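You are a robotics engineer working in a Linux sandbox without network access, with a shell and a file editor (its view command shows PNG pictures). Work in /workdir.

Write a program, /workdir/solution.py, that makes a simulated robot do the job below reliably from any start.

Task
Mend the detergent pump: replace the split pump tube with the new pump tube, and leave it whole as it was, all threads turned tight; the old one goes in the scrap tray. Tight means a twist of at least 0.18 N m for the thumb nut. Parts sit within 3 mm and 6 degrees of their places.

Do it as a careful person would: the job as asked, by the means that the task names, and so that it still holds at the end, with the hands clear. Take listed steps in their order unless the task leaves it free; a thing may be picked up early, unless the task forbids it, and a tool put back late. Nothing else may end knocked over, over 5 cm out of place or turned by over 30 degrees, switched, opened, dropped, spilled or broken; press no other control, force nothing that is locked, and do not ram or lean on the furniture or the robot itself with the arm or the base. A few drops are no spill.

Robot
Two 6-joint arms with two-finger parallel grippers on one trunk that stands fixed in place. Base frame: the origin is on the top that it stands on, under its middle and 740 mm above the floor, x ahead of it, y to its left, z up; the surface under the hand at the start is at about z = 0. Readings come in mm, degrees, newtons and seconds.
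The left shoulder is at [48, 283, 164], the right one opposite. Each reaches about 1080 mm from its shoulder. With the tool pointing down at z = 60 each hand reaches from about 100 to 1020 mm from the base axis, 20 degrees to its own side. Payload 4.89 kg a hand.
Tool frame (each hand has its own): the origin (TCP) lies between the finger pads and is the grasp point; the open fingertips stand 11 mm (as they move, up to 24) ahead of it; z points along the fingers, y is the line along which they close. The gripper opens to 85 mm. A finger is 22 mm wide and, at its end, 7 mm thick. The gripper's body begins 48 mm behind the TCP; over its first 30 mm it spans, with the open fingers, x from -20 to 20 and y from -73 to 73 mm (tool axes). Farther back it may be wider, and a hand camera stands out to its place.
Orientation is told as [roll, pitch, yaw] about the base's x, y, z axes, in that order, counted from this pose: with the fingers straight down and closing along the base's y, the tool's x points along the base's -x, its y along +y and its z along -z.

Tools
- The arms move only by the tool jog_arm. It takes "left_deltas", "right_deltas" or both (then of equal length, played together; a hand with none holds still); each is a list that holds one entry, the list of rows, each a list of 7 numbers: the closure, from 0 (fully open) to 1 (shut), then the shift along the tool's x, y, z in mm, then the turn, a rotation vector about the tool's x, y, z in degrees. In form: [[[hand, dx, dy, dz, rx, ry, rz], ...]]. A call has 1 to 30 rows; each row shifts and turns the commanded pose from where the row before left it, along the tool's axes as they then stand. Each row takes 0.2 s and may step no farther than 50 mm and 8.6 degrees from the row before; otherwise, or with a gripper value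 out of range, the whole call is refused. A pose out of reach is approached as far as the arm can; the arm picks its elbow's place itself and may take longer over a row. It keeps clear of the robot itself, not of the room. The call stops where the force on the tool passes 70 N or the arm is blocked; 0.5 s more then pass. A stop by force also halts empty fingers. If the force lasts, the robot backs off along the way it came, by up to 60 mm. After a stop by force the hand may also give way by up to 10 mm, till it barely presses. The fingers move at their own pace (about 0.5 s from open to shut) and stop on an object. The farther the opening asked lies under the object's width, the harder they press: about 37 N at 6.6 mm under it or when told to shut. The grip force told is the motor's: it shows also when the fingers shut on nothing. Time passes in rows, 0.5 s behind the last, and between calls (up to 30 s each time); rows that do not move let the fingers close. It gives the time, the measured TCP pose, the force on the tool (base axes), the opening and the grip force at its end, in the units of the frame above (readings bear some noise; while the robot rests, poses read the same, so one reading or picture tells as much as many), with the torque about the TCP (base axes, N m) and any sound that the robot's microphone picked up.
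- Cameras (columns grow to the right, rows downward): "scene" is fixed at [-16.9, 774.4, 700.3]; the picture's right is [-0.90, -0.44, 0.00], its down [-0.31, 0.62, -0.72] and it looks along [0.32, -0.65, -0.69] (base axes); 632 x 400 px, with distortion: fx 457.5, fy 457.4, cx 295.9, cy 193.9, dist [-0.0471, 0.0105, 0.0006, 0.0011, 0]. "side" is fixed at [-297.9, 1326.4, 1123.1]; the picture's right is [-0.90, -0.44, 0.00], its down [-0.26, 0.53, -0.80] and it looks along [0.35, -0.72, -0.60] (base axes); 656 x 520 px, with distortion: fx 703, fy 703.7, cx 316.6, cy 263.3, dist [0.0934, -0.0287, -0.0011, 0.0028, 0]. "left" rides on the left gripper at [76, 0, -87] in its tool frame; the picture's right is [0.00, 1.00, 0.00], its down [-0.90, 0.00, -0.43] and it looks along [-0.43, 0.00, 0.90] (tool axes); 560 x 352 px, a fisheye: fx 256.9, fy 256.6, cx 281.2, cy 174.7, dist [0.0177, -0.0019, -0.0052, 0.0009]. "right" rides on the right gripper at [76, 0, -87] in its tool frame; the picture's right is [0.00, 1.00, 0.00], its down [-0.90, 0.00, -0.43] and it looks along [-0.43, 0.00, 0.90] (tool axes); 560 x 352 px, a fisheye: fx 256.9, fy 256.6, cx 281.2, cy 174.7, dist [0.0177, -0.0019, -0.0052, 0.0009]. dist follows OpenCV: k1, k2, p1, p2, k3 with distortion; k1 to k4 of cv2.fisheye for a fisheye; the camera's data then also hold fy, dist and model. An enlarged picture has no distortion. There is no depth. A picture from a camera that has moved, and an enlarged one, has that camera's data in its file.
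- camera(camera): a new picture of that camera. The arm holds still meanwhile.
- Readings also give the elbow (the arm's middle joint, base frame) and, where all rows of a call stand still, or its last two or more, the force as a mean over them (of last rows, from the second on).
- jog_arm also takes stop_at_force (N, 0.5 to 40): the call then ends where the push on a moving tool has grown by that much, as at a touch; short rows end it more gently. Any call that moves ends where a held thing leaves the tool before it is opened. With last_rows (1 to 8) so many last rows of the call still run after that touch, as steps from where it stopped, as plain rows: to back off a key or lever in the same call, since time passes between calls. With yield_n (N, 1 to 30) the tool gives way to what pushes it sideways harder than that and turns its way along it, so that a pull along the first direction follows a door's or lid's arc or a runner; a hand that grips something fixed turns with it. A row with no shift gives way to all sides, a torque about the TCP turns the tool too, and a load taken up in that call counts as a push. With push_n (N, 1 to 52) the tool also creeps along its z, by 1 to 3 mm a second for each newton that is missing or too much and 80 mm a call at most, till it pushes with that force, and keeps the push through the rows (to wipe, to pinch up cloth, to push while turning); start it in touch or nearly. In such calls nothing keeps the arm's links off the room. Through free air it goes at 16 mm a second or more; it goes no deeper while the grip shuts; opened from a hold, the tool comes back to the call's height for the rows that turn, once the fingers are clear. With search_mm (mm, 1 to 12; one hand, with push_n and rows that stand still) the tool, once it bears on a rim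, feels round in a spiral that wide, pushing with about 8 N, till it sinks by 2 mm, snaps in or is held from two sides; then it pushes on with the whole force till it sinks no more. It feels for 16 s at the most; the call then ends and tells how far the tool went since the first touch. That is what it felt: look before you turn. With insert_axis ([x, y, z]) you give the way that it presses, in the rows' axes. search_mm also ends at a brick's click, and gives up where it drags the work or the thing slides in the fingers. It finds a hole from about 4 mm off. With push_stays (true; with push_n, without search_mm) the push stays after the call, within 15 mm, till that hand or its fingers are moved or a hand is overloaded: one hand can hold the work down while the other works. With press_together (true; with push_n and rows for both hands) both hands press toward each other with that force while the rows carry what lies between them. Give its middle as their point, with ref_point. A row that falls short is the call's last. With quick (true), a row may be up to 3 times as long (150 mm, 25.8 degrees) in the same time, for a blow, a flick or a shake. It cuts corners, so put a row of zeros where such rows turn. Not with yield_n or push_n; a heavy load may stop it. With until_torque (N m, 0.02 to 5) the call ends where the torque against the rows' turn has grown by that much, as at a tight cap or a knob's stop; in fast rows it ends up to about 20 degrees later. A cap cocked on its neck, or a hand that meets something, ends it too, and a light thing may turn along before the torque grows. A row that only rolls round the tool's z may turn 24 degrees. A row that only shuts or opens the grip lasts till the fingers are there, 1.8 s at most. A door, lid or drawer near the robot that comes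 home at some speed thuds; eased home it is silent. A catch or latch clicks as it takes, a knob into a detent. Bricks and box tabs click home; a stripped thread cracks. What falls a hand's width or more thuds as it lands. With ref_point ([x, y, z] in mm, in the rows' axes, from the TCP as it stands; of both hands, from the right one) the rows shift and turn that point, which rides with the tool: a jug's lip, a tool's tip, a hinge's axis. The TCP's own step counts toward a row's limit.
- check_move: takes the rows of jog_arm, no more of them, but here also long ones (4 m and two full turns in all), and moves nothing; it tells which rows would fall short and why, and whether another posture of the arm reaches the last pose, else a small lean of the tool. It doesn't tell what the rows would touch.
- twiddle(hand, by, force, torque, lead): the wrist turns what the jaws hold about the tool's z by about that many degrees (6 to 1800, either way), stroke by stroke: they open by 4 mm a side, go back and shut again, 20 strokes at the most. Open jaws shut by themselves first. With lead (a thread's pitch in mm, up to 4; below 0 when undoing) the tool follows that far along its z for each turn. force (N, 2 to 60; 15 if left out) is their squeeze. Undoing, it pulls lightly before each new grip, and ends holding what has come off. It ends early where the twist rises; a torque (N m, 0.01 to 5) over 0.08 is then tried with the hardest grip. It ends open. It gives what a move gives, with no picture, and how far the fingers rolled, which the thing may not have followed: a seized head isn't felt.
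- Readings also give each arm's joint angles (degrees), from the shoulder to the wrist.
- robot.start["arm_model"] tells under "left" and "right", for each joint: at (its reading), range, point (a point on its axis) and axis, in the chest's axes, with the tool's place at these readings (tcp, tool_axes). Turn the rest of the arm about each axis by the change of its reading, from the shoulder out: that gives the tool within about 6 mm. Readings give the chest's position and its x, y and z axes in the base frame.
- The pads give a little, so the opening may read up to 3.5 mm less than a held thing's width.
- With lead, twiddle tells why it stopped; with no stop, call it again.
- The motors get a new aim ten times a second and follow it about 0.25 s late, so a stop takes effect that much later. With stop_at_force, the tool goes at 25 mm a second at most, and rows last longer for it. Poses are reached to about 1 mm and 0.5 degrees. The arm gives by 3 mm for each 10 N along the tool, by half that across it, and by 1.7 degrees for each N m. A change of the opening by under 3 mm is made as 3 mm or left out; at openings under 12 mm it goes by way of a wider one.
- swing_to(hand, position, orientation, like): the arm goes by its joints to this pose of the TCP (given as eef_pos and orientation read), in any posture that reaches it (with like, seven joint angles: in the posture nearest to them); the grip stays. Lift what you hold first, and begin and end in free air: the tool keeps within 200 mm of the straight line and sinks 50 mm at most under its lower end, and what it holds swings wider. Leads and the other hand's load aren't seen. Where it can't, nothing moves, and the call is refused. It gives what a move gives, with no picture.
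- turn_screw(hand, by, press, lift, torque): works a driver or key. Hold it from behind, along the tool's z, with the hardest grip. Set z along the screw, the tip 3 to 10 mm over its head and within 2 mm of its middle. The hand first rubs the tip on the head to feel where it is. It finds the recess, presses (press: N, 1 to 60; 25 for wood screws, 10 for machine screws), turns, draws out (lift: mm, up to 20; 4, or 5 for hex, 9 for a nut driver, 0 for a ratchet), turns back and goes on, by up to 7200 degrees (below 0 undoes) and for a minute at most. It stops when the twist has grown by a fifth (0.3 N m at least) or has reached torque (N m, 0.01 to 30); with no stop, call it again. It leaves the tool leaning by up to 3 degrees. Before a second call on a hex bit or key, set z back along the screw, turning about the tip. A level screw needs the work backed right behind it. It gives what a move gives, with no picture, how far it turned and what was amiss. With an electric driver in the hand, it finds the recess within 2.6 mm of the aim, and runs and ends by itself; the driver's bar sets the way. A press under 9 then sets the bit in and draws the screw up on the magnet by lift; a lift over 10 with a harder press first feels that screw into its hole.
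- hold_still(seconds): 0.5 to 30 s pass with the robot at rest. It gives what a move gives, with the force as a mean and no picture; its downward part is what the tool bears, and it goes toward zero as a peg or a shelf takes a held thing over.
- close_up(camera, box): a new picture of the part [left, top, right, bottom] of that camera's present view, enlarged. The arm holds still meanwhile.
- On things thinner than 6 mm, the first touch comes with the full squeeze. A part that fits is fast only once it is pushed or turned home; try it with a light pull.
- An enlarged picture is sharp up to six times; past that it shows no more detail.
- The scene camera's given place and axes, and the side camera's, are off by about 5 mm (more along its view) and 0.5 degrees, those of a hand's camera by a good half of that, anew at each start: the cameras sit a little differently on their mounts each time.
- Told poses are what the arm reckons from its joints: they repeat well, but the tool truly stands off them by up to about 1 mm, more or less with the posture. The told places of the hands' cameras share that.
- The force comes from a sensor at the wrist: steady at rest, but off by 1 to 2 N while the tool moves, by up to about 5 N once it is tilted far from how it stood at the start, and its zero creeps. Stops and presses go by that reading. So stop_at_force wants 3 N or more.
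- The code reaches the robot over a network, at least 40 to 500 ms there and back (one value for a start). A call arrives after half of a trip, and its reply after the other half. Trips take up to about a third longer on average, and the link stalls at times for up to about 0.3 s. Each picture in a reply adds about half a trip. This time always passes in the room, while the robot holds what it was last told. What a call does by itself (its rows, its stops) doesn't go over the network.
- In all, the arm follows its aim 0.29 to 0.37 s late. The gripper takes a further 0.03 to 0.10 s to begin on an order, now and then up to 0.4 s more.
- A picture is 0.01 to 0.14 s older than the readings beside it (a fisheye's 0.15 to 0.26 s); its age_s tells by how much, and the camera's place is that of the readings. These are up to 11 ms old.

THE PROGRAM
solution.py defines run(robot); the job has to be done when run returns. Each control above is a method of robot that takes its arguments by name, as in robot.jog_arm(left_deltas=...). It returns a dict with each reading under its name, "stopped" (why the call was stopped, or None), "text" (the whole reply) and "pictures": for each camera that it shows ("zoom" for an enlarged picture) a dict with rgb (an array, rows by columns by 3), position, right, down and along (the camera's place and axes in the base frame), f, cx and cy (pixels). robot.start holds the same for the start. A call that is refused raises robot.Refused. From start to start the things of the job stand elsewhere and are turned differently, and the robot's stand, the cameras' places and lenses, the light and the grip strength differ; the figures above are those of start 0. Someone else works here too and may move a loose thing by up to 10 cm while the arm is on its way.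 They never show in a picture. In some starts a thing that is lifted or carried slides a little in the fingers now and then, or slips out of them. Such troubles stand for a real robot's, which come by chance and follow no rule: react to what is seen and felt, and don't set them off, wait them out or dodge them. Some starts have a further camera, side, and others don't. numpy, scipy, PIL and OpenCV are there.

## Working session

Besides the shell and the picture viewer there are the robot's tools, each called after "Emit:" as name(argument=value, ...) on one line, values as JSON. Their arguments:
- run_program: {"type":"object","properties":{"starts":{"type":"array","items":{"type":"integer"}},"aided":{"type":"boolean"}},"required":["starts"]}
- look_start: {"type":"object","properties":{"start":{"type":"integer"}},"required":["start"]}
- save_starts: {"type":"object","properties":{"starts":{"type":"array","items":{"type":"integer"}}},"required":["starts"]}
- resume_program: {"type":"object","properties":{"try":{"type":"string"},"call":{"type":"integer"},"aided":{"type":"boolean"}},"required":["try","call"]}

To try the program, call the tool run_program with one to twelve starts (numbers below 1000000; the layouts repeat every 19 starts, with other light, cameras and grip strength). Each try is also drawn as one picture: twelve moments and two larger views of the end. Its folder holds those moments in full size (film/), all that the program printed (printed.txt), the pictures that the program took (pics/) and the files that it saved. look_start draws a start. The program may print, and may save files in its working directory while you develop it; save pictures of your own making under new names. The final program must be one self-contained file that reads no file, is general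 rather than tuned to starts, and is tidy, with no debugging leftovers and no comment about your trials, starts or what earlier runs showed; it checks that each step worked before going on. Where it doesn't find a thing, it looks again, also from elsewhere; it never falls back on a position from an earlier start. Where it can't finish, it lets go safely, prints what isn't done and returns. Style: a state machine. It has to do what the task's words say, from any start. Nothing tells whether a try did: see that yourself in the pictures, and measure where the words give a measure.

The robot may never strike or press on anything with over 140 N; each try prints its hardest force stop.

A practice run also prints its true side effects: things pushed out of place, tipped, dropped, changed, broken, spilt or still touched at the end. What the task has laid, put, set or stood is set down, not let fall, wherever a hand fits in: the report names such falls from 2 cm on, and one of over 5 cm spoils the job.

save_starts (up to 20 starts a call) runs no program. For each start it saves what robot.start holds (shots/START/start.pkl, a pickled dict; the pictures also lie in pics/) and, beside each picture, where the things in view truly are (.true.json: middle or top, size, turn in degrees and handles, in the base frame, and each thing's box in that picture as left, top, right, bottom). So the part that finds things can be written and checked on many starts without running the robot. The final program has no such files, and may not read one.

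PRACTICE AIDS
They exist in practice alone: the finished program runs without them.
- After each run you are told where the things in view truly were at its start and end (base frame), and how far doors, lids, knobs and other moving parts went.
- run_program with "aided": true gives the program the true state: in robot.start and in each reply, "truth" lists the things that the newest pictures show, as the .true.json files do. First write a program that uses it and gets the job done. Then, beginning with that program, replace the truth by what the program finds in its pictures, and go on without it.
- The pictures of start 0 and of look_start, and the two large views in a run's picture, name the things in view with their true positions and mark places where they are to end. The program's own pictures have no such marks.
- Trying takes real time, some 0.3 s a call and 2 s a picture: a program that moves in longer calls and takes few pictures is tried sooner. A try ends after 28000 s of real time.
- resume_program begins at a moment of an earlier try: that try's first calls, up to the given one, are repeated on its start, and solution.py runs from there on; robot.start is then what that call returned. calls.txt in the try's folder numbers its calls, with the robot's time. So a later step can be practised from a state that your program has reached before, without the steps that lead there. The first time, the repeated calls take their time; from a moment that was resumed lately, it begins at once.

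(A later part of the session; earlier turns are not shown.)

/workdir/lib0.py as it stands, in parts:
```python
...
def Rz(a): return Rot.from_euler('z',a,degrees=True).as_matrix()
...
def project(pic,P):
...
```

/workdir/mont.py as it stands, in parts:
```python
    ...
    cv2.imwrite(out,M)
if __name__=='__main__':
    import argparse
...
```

View /workdir/v/a.png

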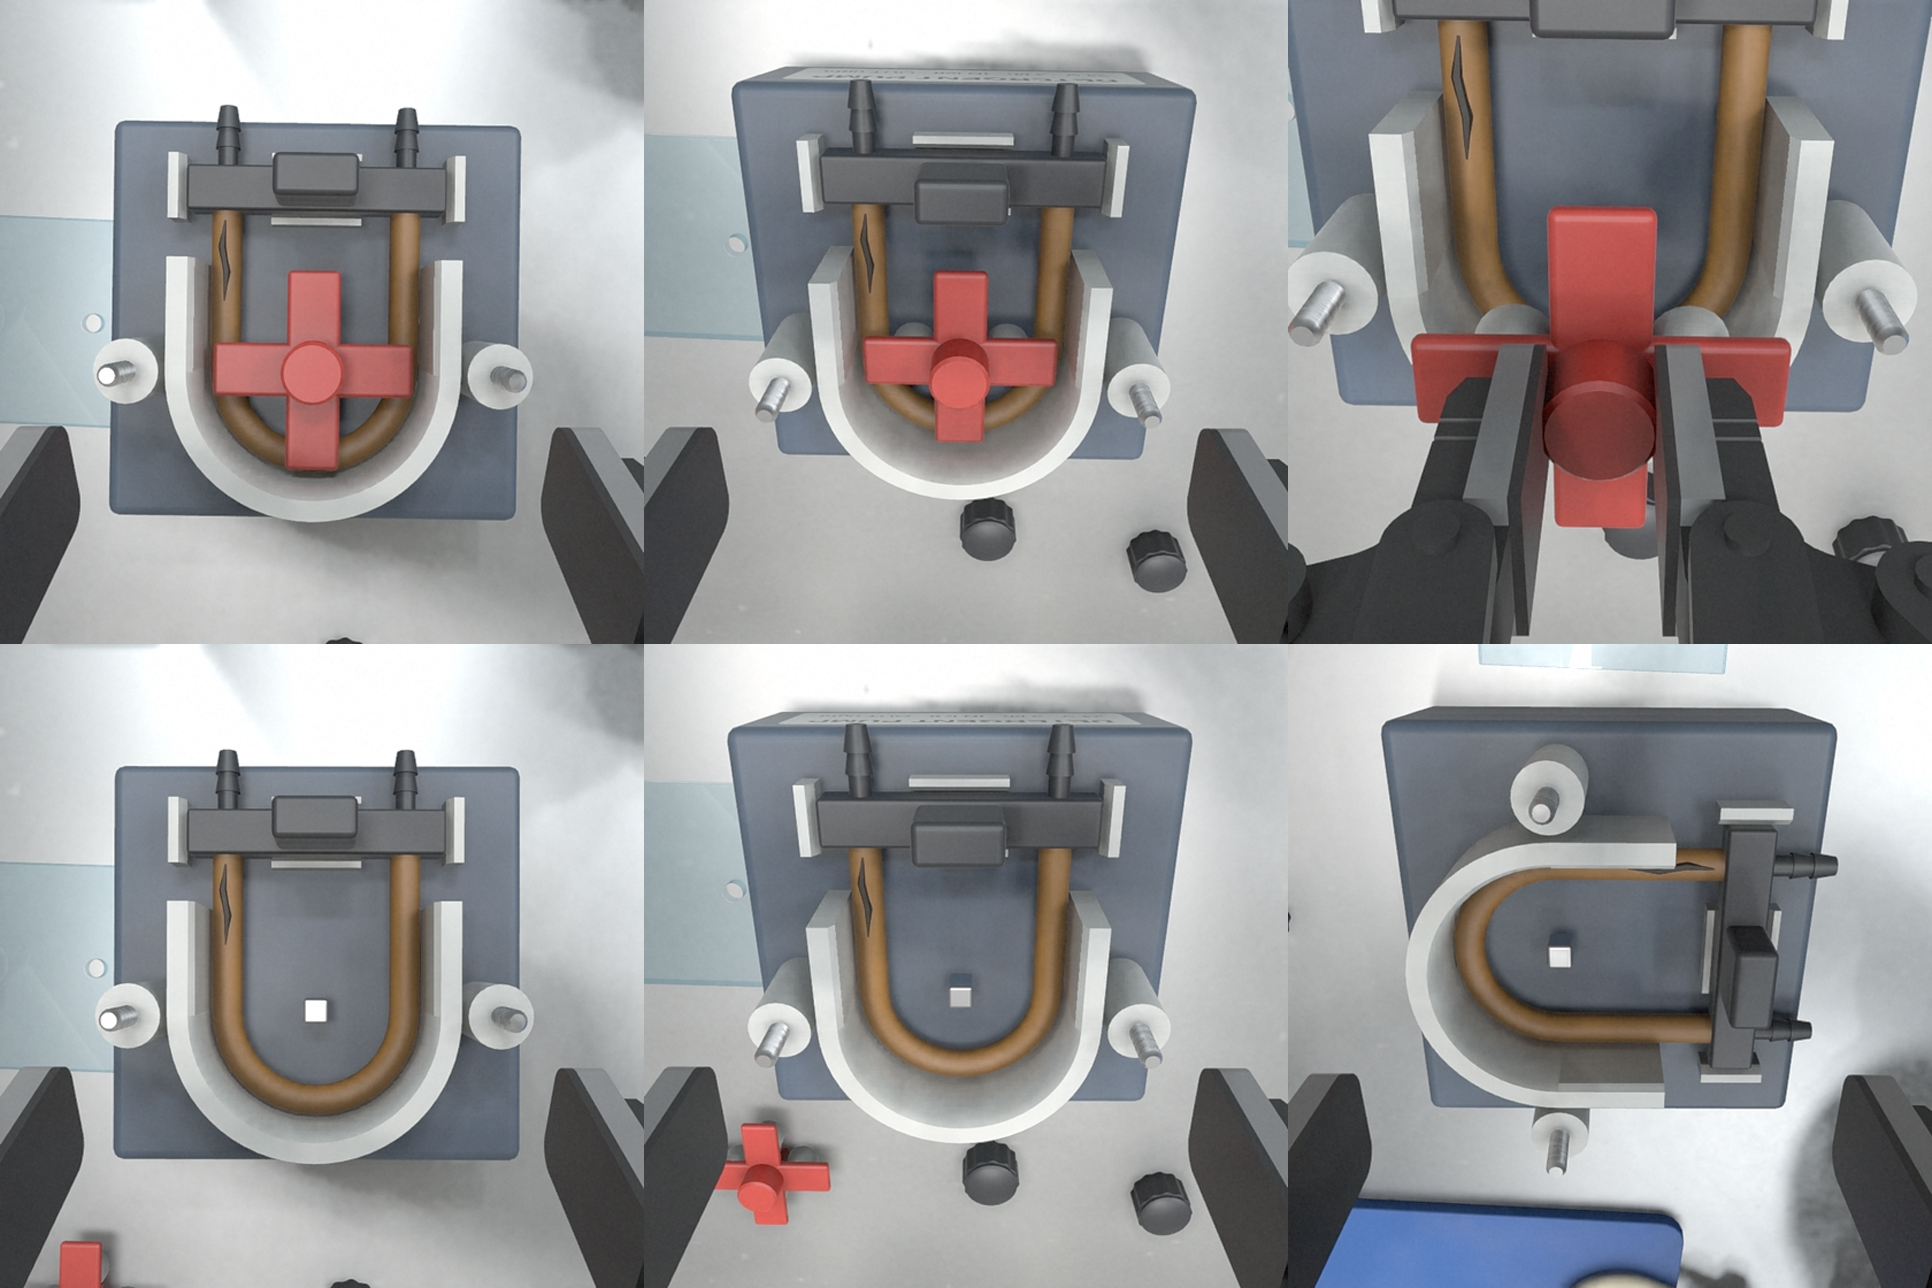

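View /workdir/v/b.png

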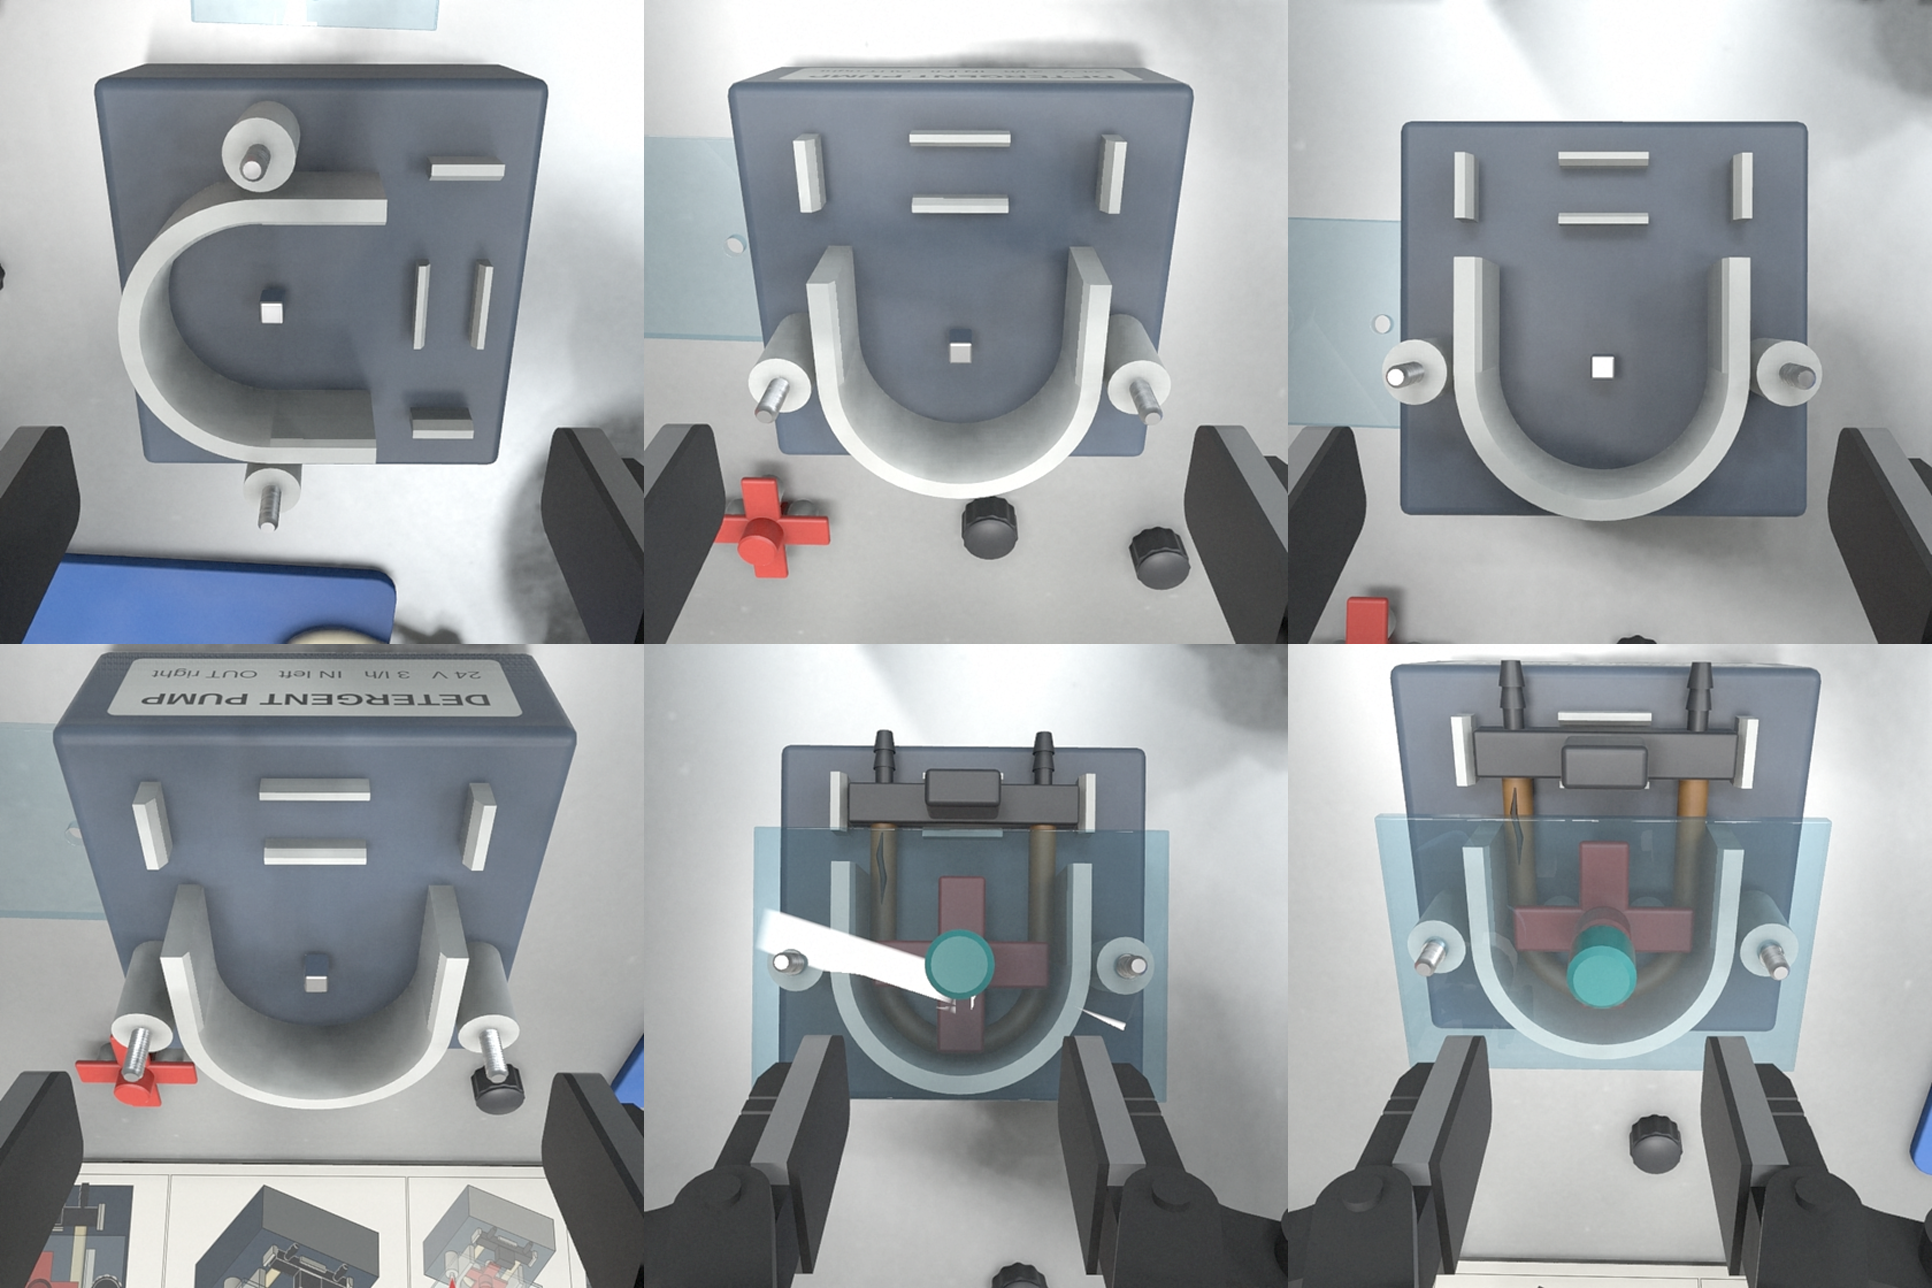

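View /workdir/v/c.png

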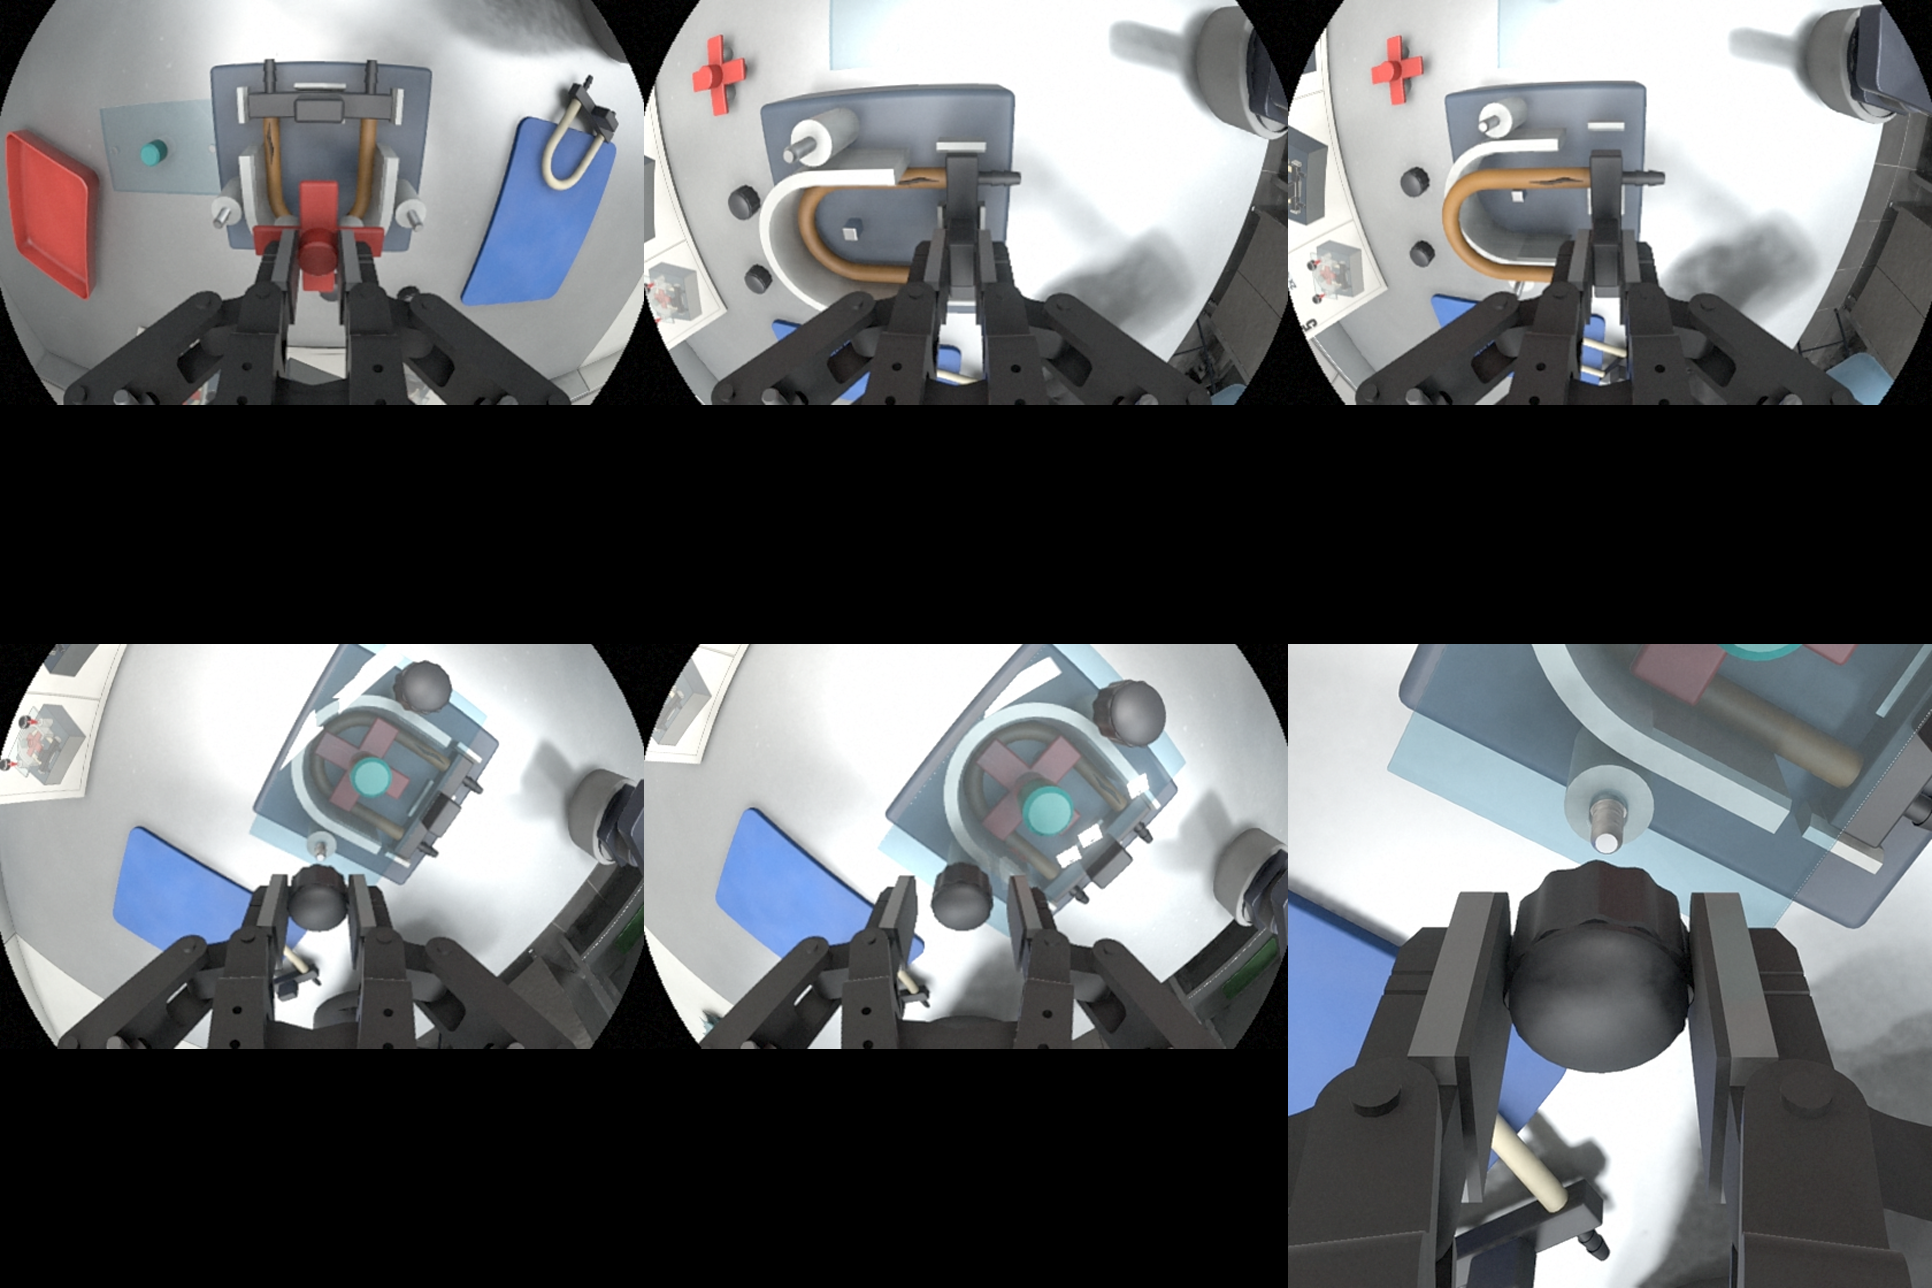

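```bash
cd /workdir && cat > rect.py <<'E'
import pickle,numpy as np,cv2,sys
from lib0 import project,Rz
def rect(f,org,yaw,z,half=85,s=6,grid=True,c=(0,-15)):
    pic=pickle.load(open(f,'rb')) if isinstance(f,str) else f
    g=(np.arange(2*half*s)+.5)/s-half
    X,Y=np.meshgrid(g+c[0],-g+c[1])
    P=np.stack([X,Y,0*X+z],-1).reshape(-1,3)@Rz(yaw).T+[org[0],org[1],0]
    uv=project(pic,P).reshape(*X.shape,2).astype(np.float32)
    im=cv2.remap(pic['rgb'],uv[...,0],uv[...,1],cv2.INTER_CUBIC)[:,:,::-1].copy()
    im=(255*(im/255.)**.7).astype(np.uint8)
    ov=im.copy()
    for k in range(-200,200,10):
        a=int((k-c[0]+half)*s); b=int((half-k+c[1])*s)
        cv2.line(ov,(a,0),(a,9999),(0,255,255),1); cv2.line(ov,(0,b),(9999,b),(0,255,255),1)
        cv2.putText(im,str(k),(a+2,12),0,.4,(0,0,255),1); cv2.putText(im,str(k),(2,b-2),0,.4,(0,0,255),1)
    return cv2.addWeighted(im,.75,ov,.25,0)
if __name__=='__main__':
    R='runs/006_start7/'
    cv2.imwrite('v/a.png',np.hstack([rect(R+'body2.pkl',(274,110),-89,89,s=6),rect(R+'rot0.pkl',(274,110),-89,72,s=6)]))
E
python3 rect.py
```

```text
(no output)
```

View /workdir/v/a.png

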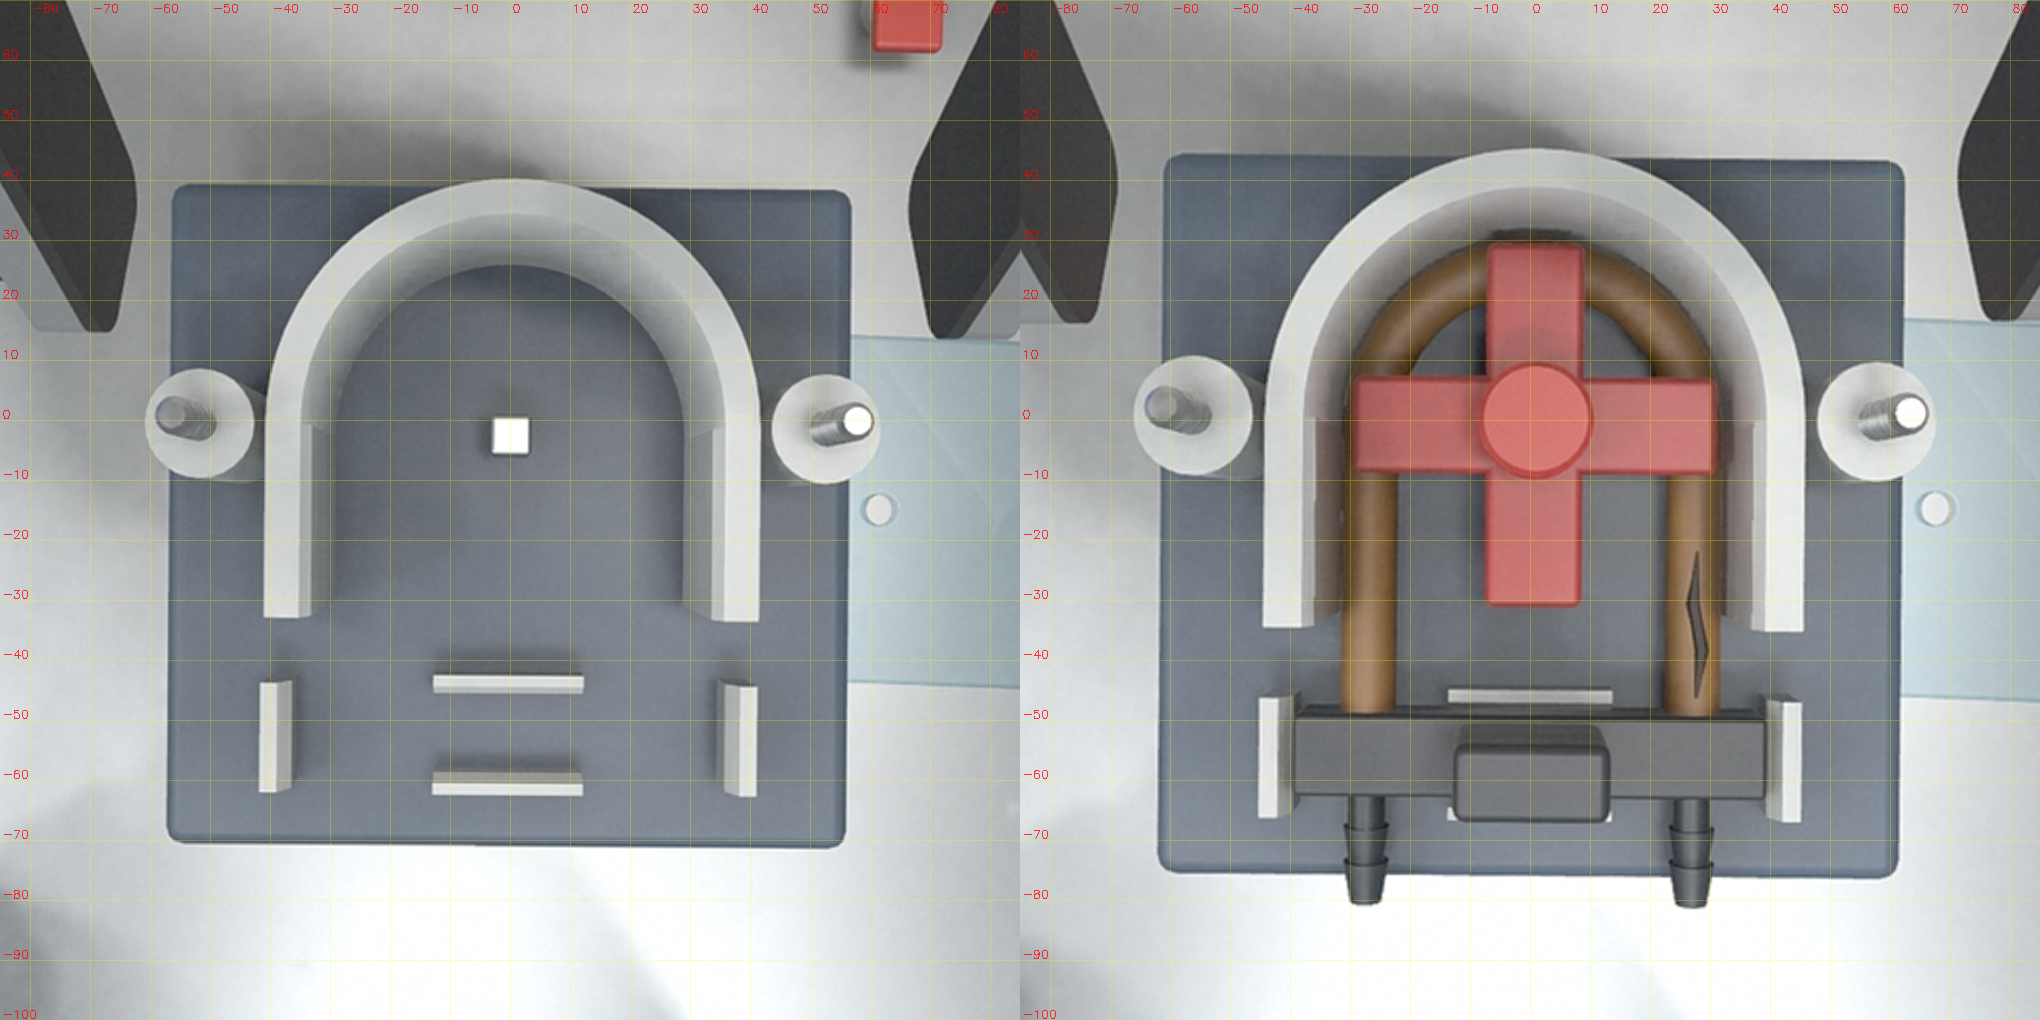

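```bash
mkdir -p /workdir/dev && cd /workdir && cat > dev/m1.py <<'E'
import math, pickle
import cv2
import numpy as np
from scipy.spatial.transform import Rotation
UP=np.array([0.,0,1])
def turn(v): return Rotation.from_rotvec(v,degrees=True).as_matrix()
def rotvec(R): return Rotation.from_matrix(R).as_rotvec(degrees=True)
def frame(p=(0,0,0),R=None):
    T=np.eye(4); T[:3,3]=p
    if R is not None: T[:3,:3]=R
    return T
def level(x,y,z,yaw=0): return frame((x,y,z),turn(UP*yaw))
DOWN=np.diag([-1.,1,-1])
def tool(p,yaw=0,pitch=0): return frame(p,turn(UP*yaw)@turn([0,pitch,0])@DOWN)
def wrap(a): return (a+180)%360-180
def unit(v): return v/np.maximum(np.linalg.norm(v,axis=-1,keepdims=True),1e-9)
def split(R):
    axis=np.cross(UP,R[:,2]); lean=unit(axis)*math.degrees(math.atan2(np.linalg.norm(axis),R[2,2]))
    Y=turn(-lean)@R
    return lean,math.degrees(math.atan2(Y[1,0],Y[0,0]))
BASE=np.array([60.,420,164])
def posture(T):
    z=T[:3,2]; w=T[:3,3]-242*z-BASE
    phi=math.atan2(w[1],w[0])+math.asin(min(1,134/math.hypot(w[0],w[1])))
    n=np.array([math.sin(phi),-math.cos(phi),0]); a=unit(np.cross(n,z))
    w1=w-100*a-134*n
    return w1@[math.cos(phi),math.sin(phi),0],w1[2],math.degrees(math.atan2(np.cross(a,T[:3,0])@z,-a@T[:3,0]))
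def rows_to(A,B,g,step=40,ang=8,left=True):
    la,ya=split(A[:3,:3]@DOWN); lb,yb=split(B[:3,:3]@DOWN)
    dy=wrap(yb-ya)
    if left: dy+=360*round((posture(B)[2]-posture(A)[2]-dy)/360)
    d=B[:3,3]-A[:3,3]
    n=max(1,math.ceil(np.linalg.norm(d)/step),math.ceil((abs(dy)+np.linalg.norm(lb-la))/ang))
    rows=[];P=A
    for i in range(1,n+1):
        s=i/n; Q=frame(A[:3,3]+s*d,turn(la+s*(lb-la))@turn(UP*(ya+s*dy))@DOWN)
        D=np.linalg.inv(P)@Q; rows.append([g,*D[:3,3].tolist(),*rotvec(D[:3,:3]).tolist()]); P=Q
    return rows
class Arm:
    def __init__(s,robot,side,st): s.r=robot; s.side=side; s.st=st; s.g=0. if s.rd('grip_force')<3 else 1.
    def rd(s,k): return s.st['last'][s.side+'_'+k]
    @property
    def T(s): return frame(s.rd('eef_pos'),Rotation.from_euler('xyz',s.rd('orientation'),degrees=True).as_matrix()@DOWN)
    def show(s,r):
        print('t',r['time'],s.side,s.rd('eef_pos'),s.rd('orientation'),'F',s.rd('wrist_force'),'M',s.rd('moment'),'w',s.rd('grip_width'),s.rd('grip_force'),'J',s.rd('joint angles'),'STOP' if r['stopped'] else '',r['stopped'] or '', {k:v for k,v in r.items() if not k.startswith(('left_','right_','chest','text','pictures','time','stopped','truth','left joints','right joints'))})
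    def jog(s,rows,**kw):
        r=s.r.jog_arm(**{s.side+'_deltas':[rows]},**kw); s.st['last']=r; s.show(r); return r
    def call(s,name,**kw):
        r=getattr(s.r,name)(**kw); s.st['last']=r; s.show(r); return r
    def move(s,B,step=40,settle=0,**kw):
        rows=rows_to(s.T,B,s.g,step,left=s.side=='left')+[[s.g,0,0,0,0,0,0]]*settle
        for i in range(0,len(rows),30):
            r=s.jog(rows[i:i+30],**kw)
            if 'out of reach' in r['text']: raise RuntimeError('reach')
            if r['stopped']: break
        return r
    def by(s,d,**kw): return s.move(frame(d)@s.T,**kw)
    def grip(s,w):
        s.g=float(np.clip(1-w/85.,0,1)); return s.jog([[s.g,0,0,0,0,0,0]])
    def snap(s,name,box=None):
        r=s.r.camera(camera=s.side) if box is None else s.r.close_up(camera=s.side,box=box)
        pic=dict(r['pictures'][s.side if box is None else 'zoom']); pic['tool']=s.T; pic['w']=s.rd('grip_width'); pic['truth']=r.get('truth')
        pickle.dump(pic,open(name+'.pkl','wb')); return r
def thing(r,name): return [x for x in r['truth'] if x['name']==name]
def park_right(robot,R):
    m=robot.start['arm_model']['right']
    el=np.array(m['point'][3])+robot.start['chest position']
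    w=np.array(m['point'][4])+robot.start['chest position']
    d=turn(np.array(m['axis'][3])*(35-m['at'][3]))@(w-el)+el-w
    R.by([0,0,100]); R.by(d-[0,0,100])
E
cat > e6.py <<'E'
def run(robot):
    st={'last':robot.start}
    L=Arm(robot,'left',st); R=Arm(robot,'right',st)
    park_right(robot,R)
    p=L.T[:3,3]
    L.move(tool([p[0]-30,p[1],max(p[2],340)]))
    for i,y in enumerate((340,90,-160)):
        L.move(tool([420,y,320],0,20),settle=2); r=L.snap(f'sv{i}')
        if i==0: tube=thing(r,'new pump tube')[0]; print(list(r))
        if i==1: rot=thing(r,'pump rotor')[0]
    c=rot['centre']
    for i,dy in enumerate((-120,0,60)):
        L.move(tool([c[0],c[1],200],rot['yaw']+90+dy),settle=2)
        L.snap(f'pz{i}',[150,30,410,290])
        if i==1: L.snap('pf')
    c=np.array(tube['centre']); yaw=math.degrees(math.atan2(c[1]-420,c[0]-60))
    L.move(tool([350,250,220],yaw,25))
    T=tool([0,0,0],yaw,25.5); T[:3,3]=c+[0,0,250]-T[:3,:3]@[76,0,-87]+turn(UP*yaw)@[25,0,0]
    L.move(T,settle=2); L.snap('tz',[190,60,370,240]); L.snap('tf')
E
cat dev/m1.py e6.py > solution.py
```

```text
(no output)
```

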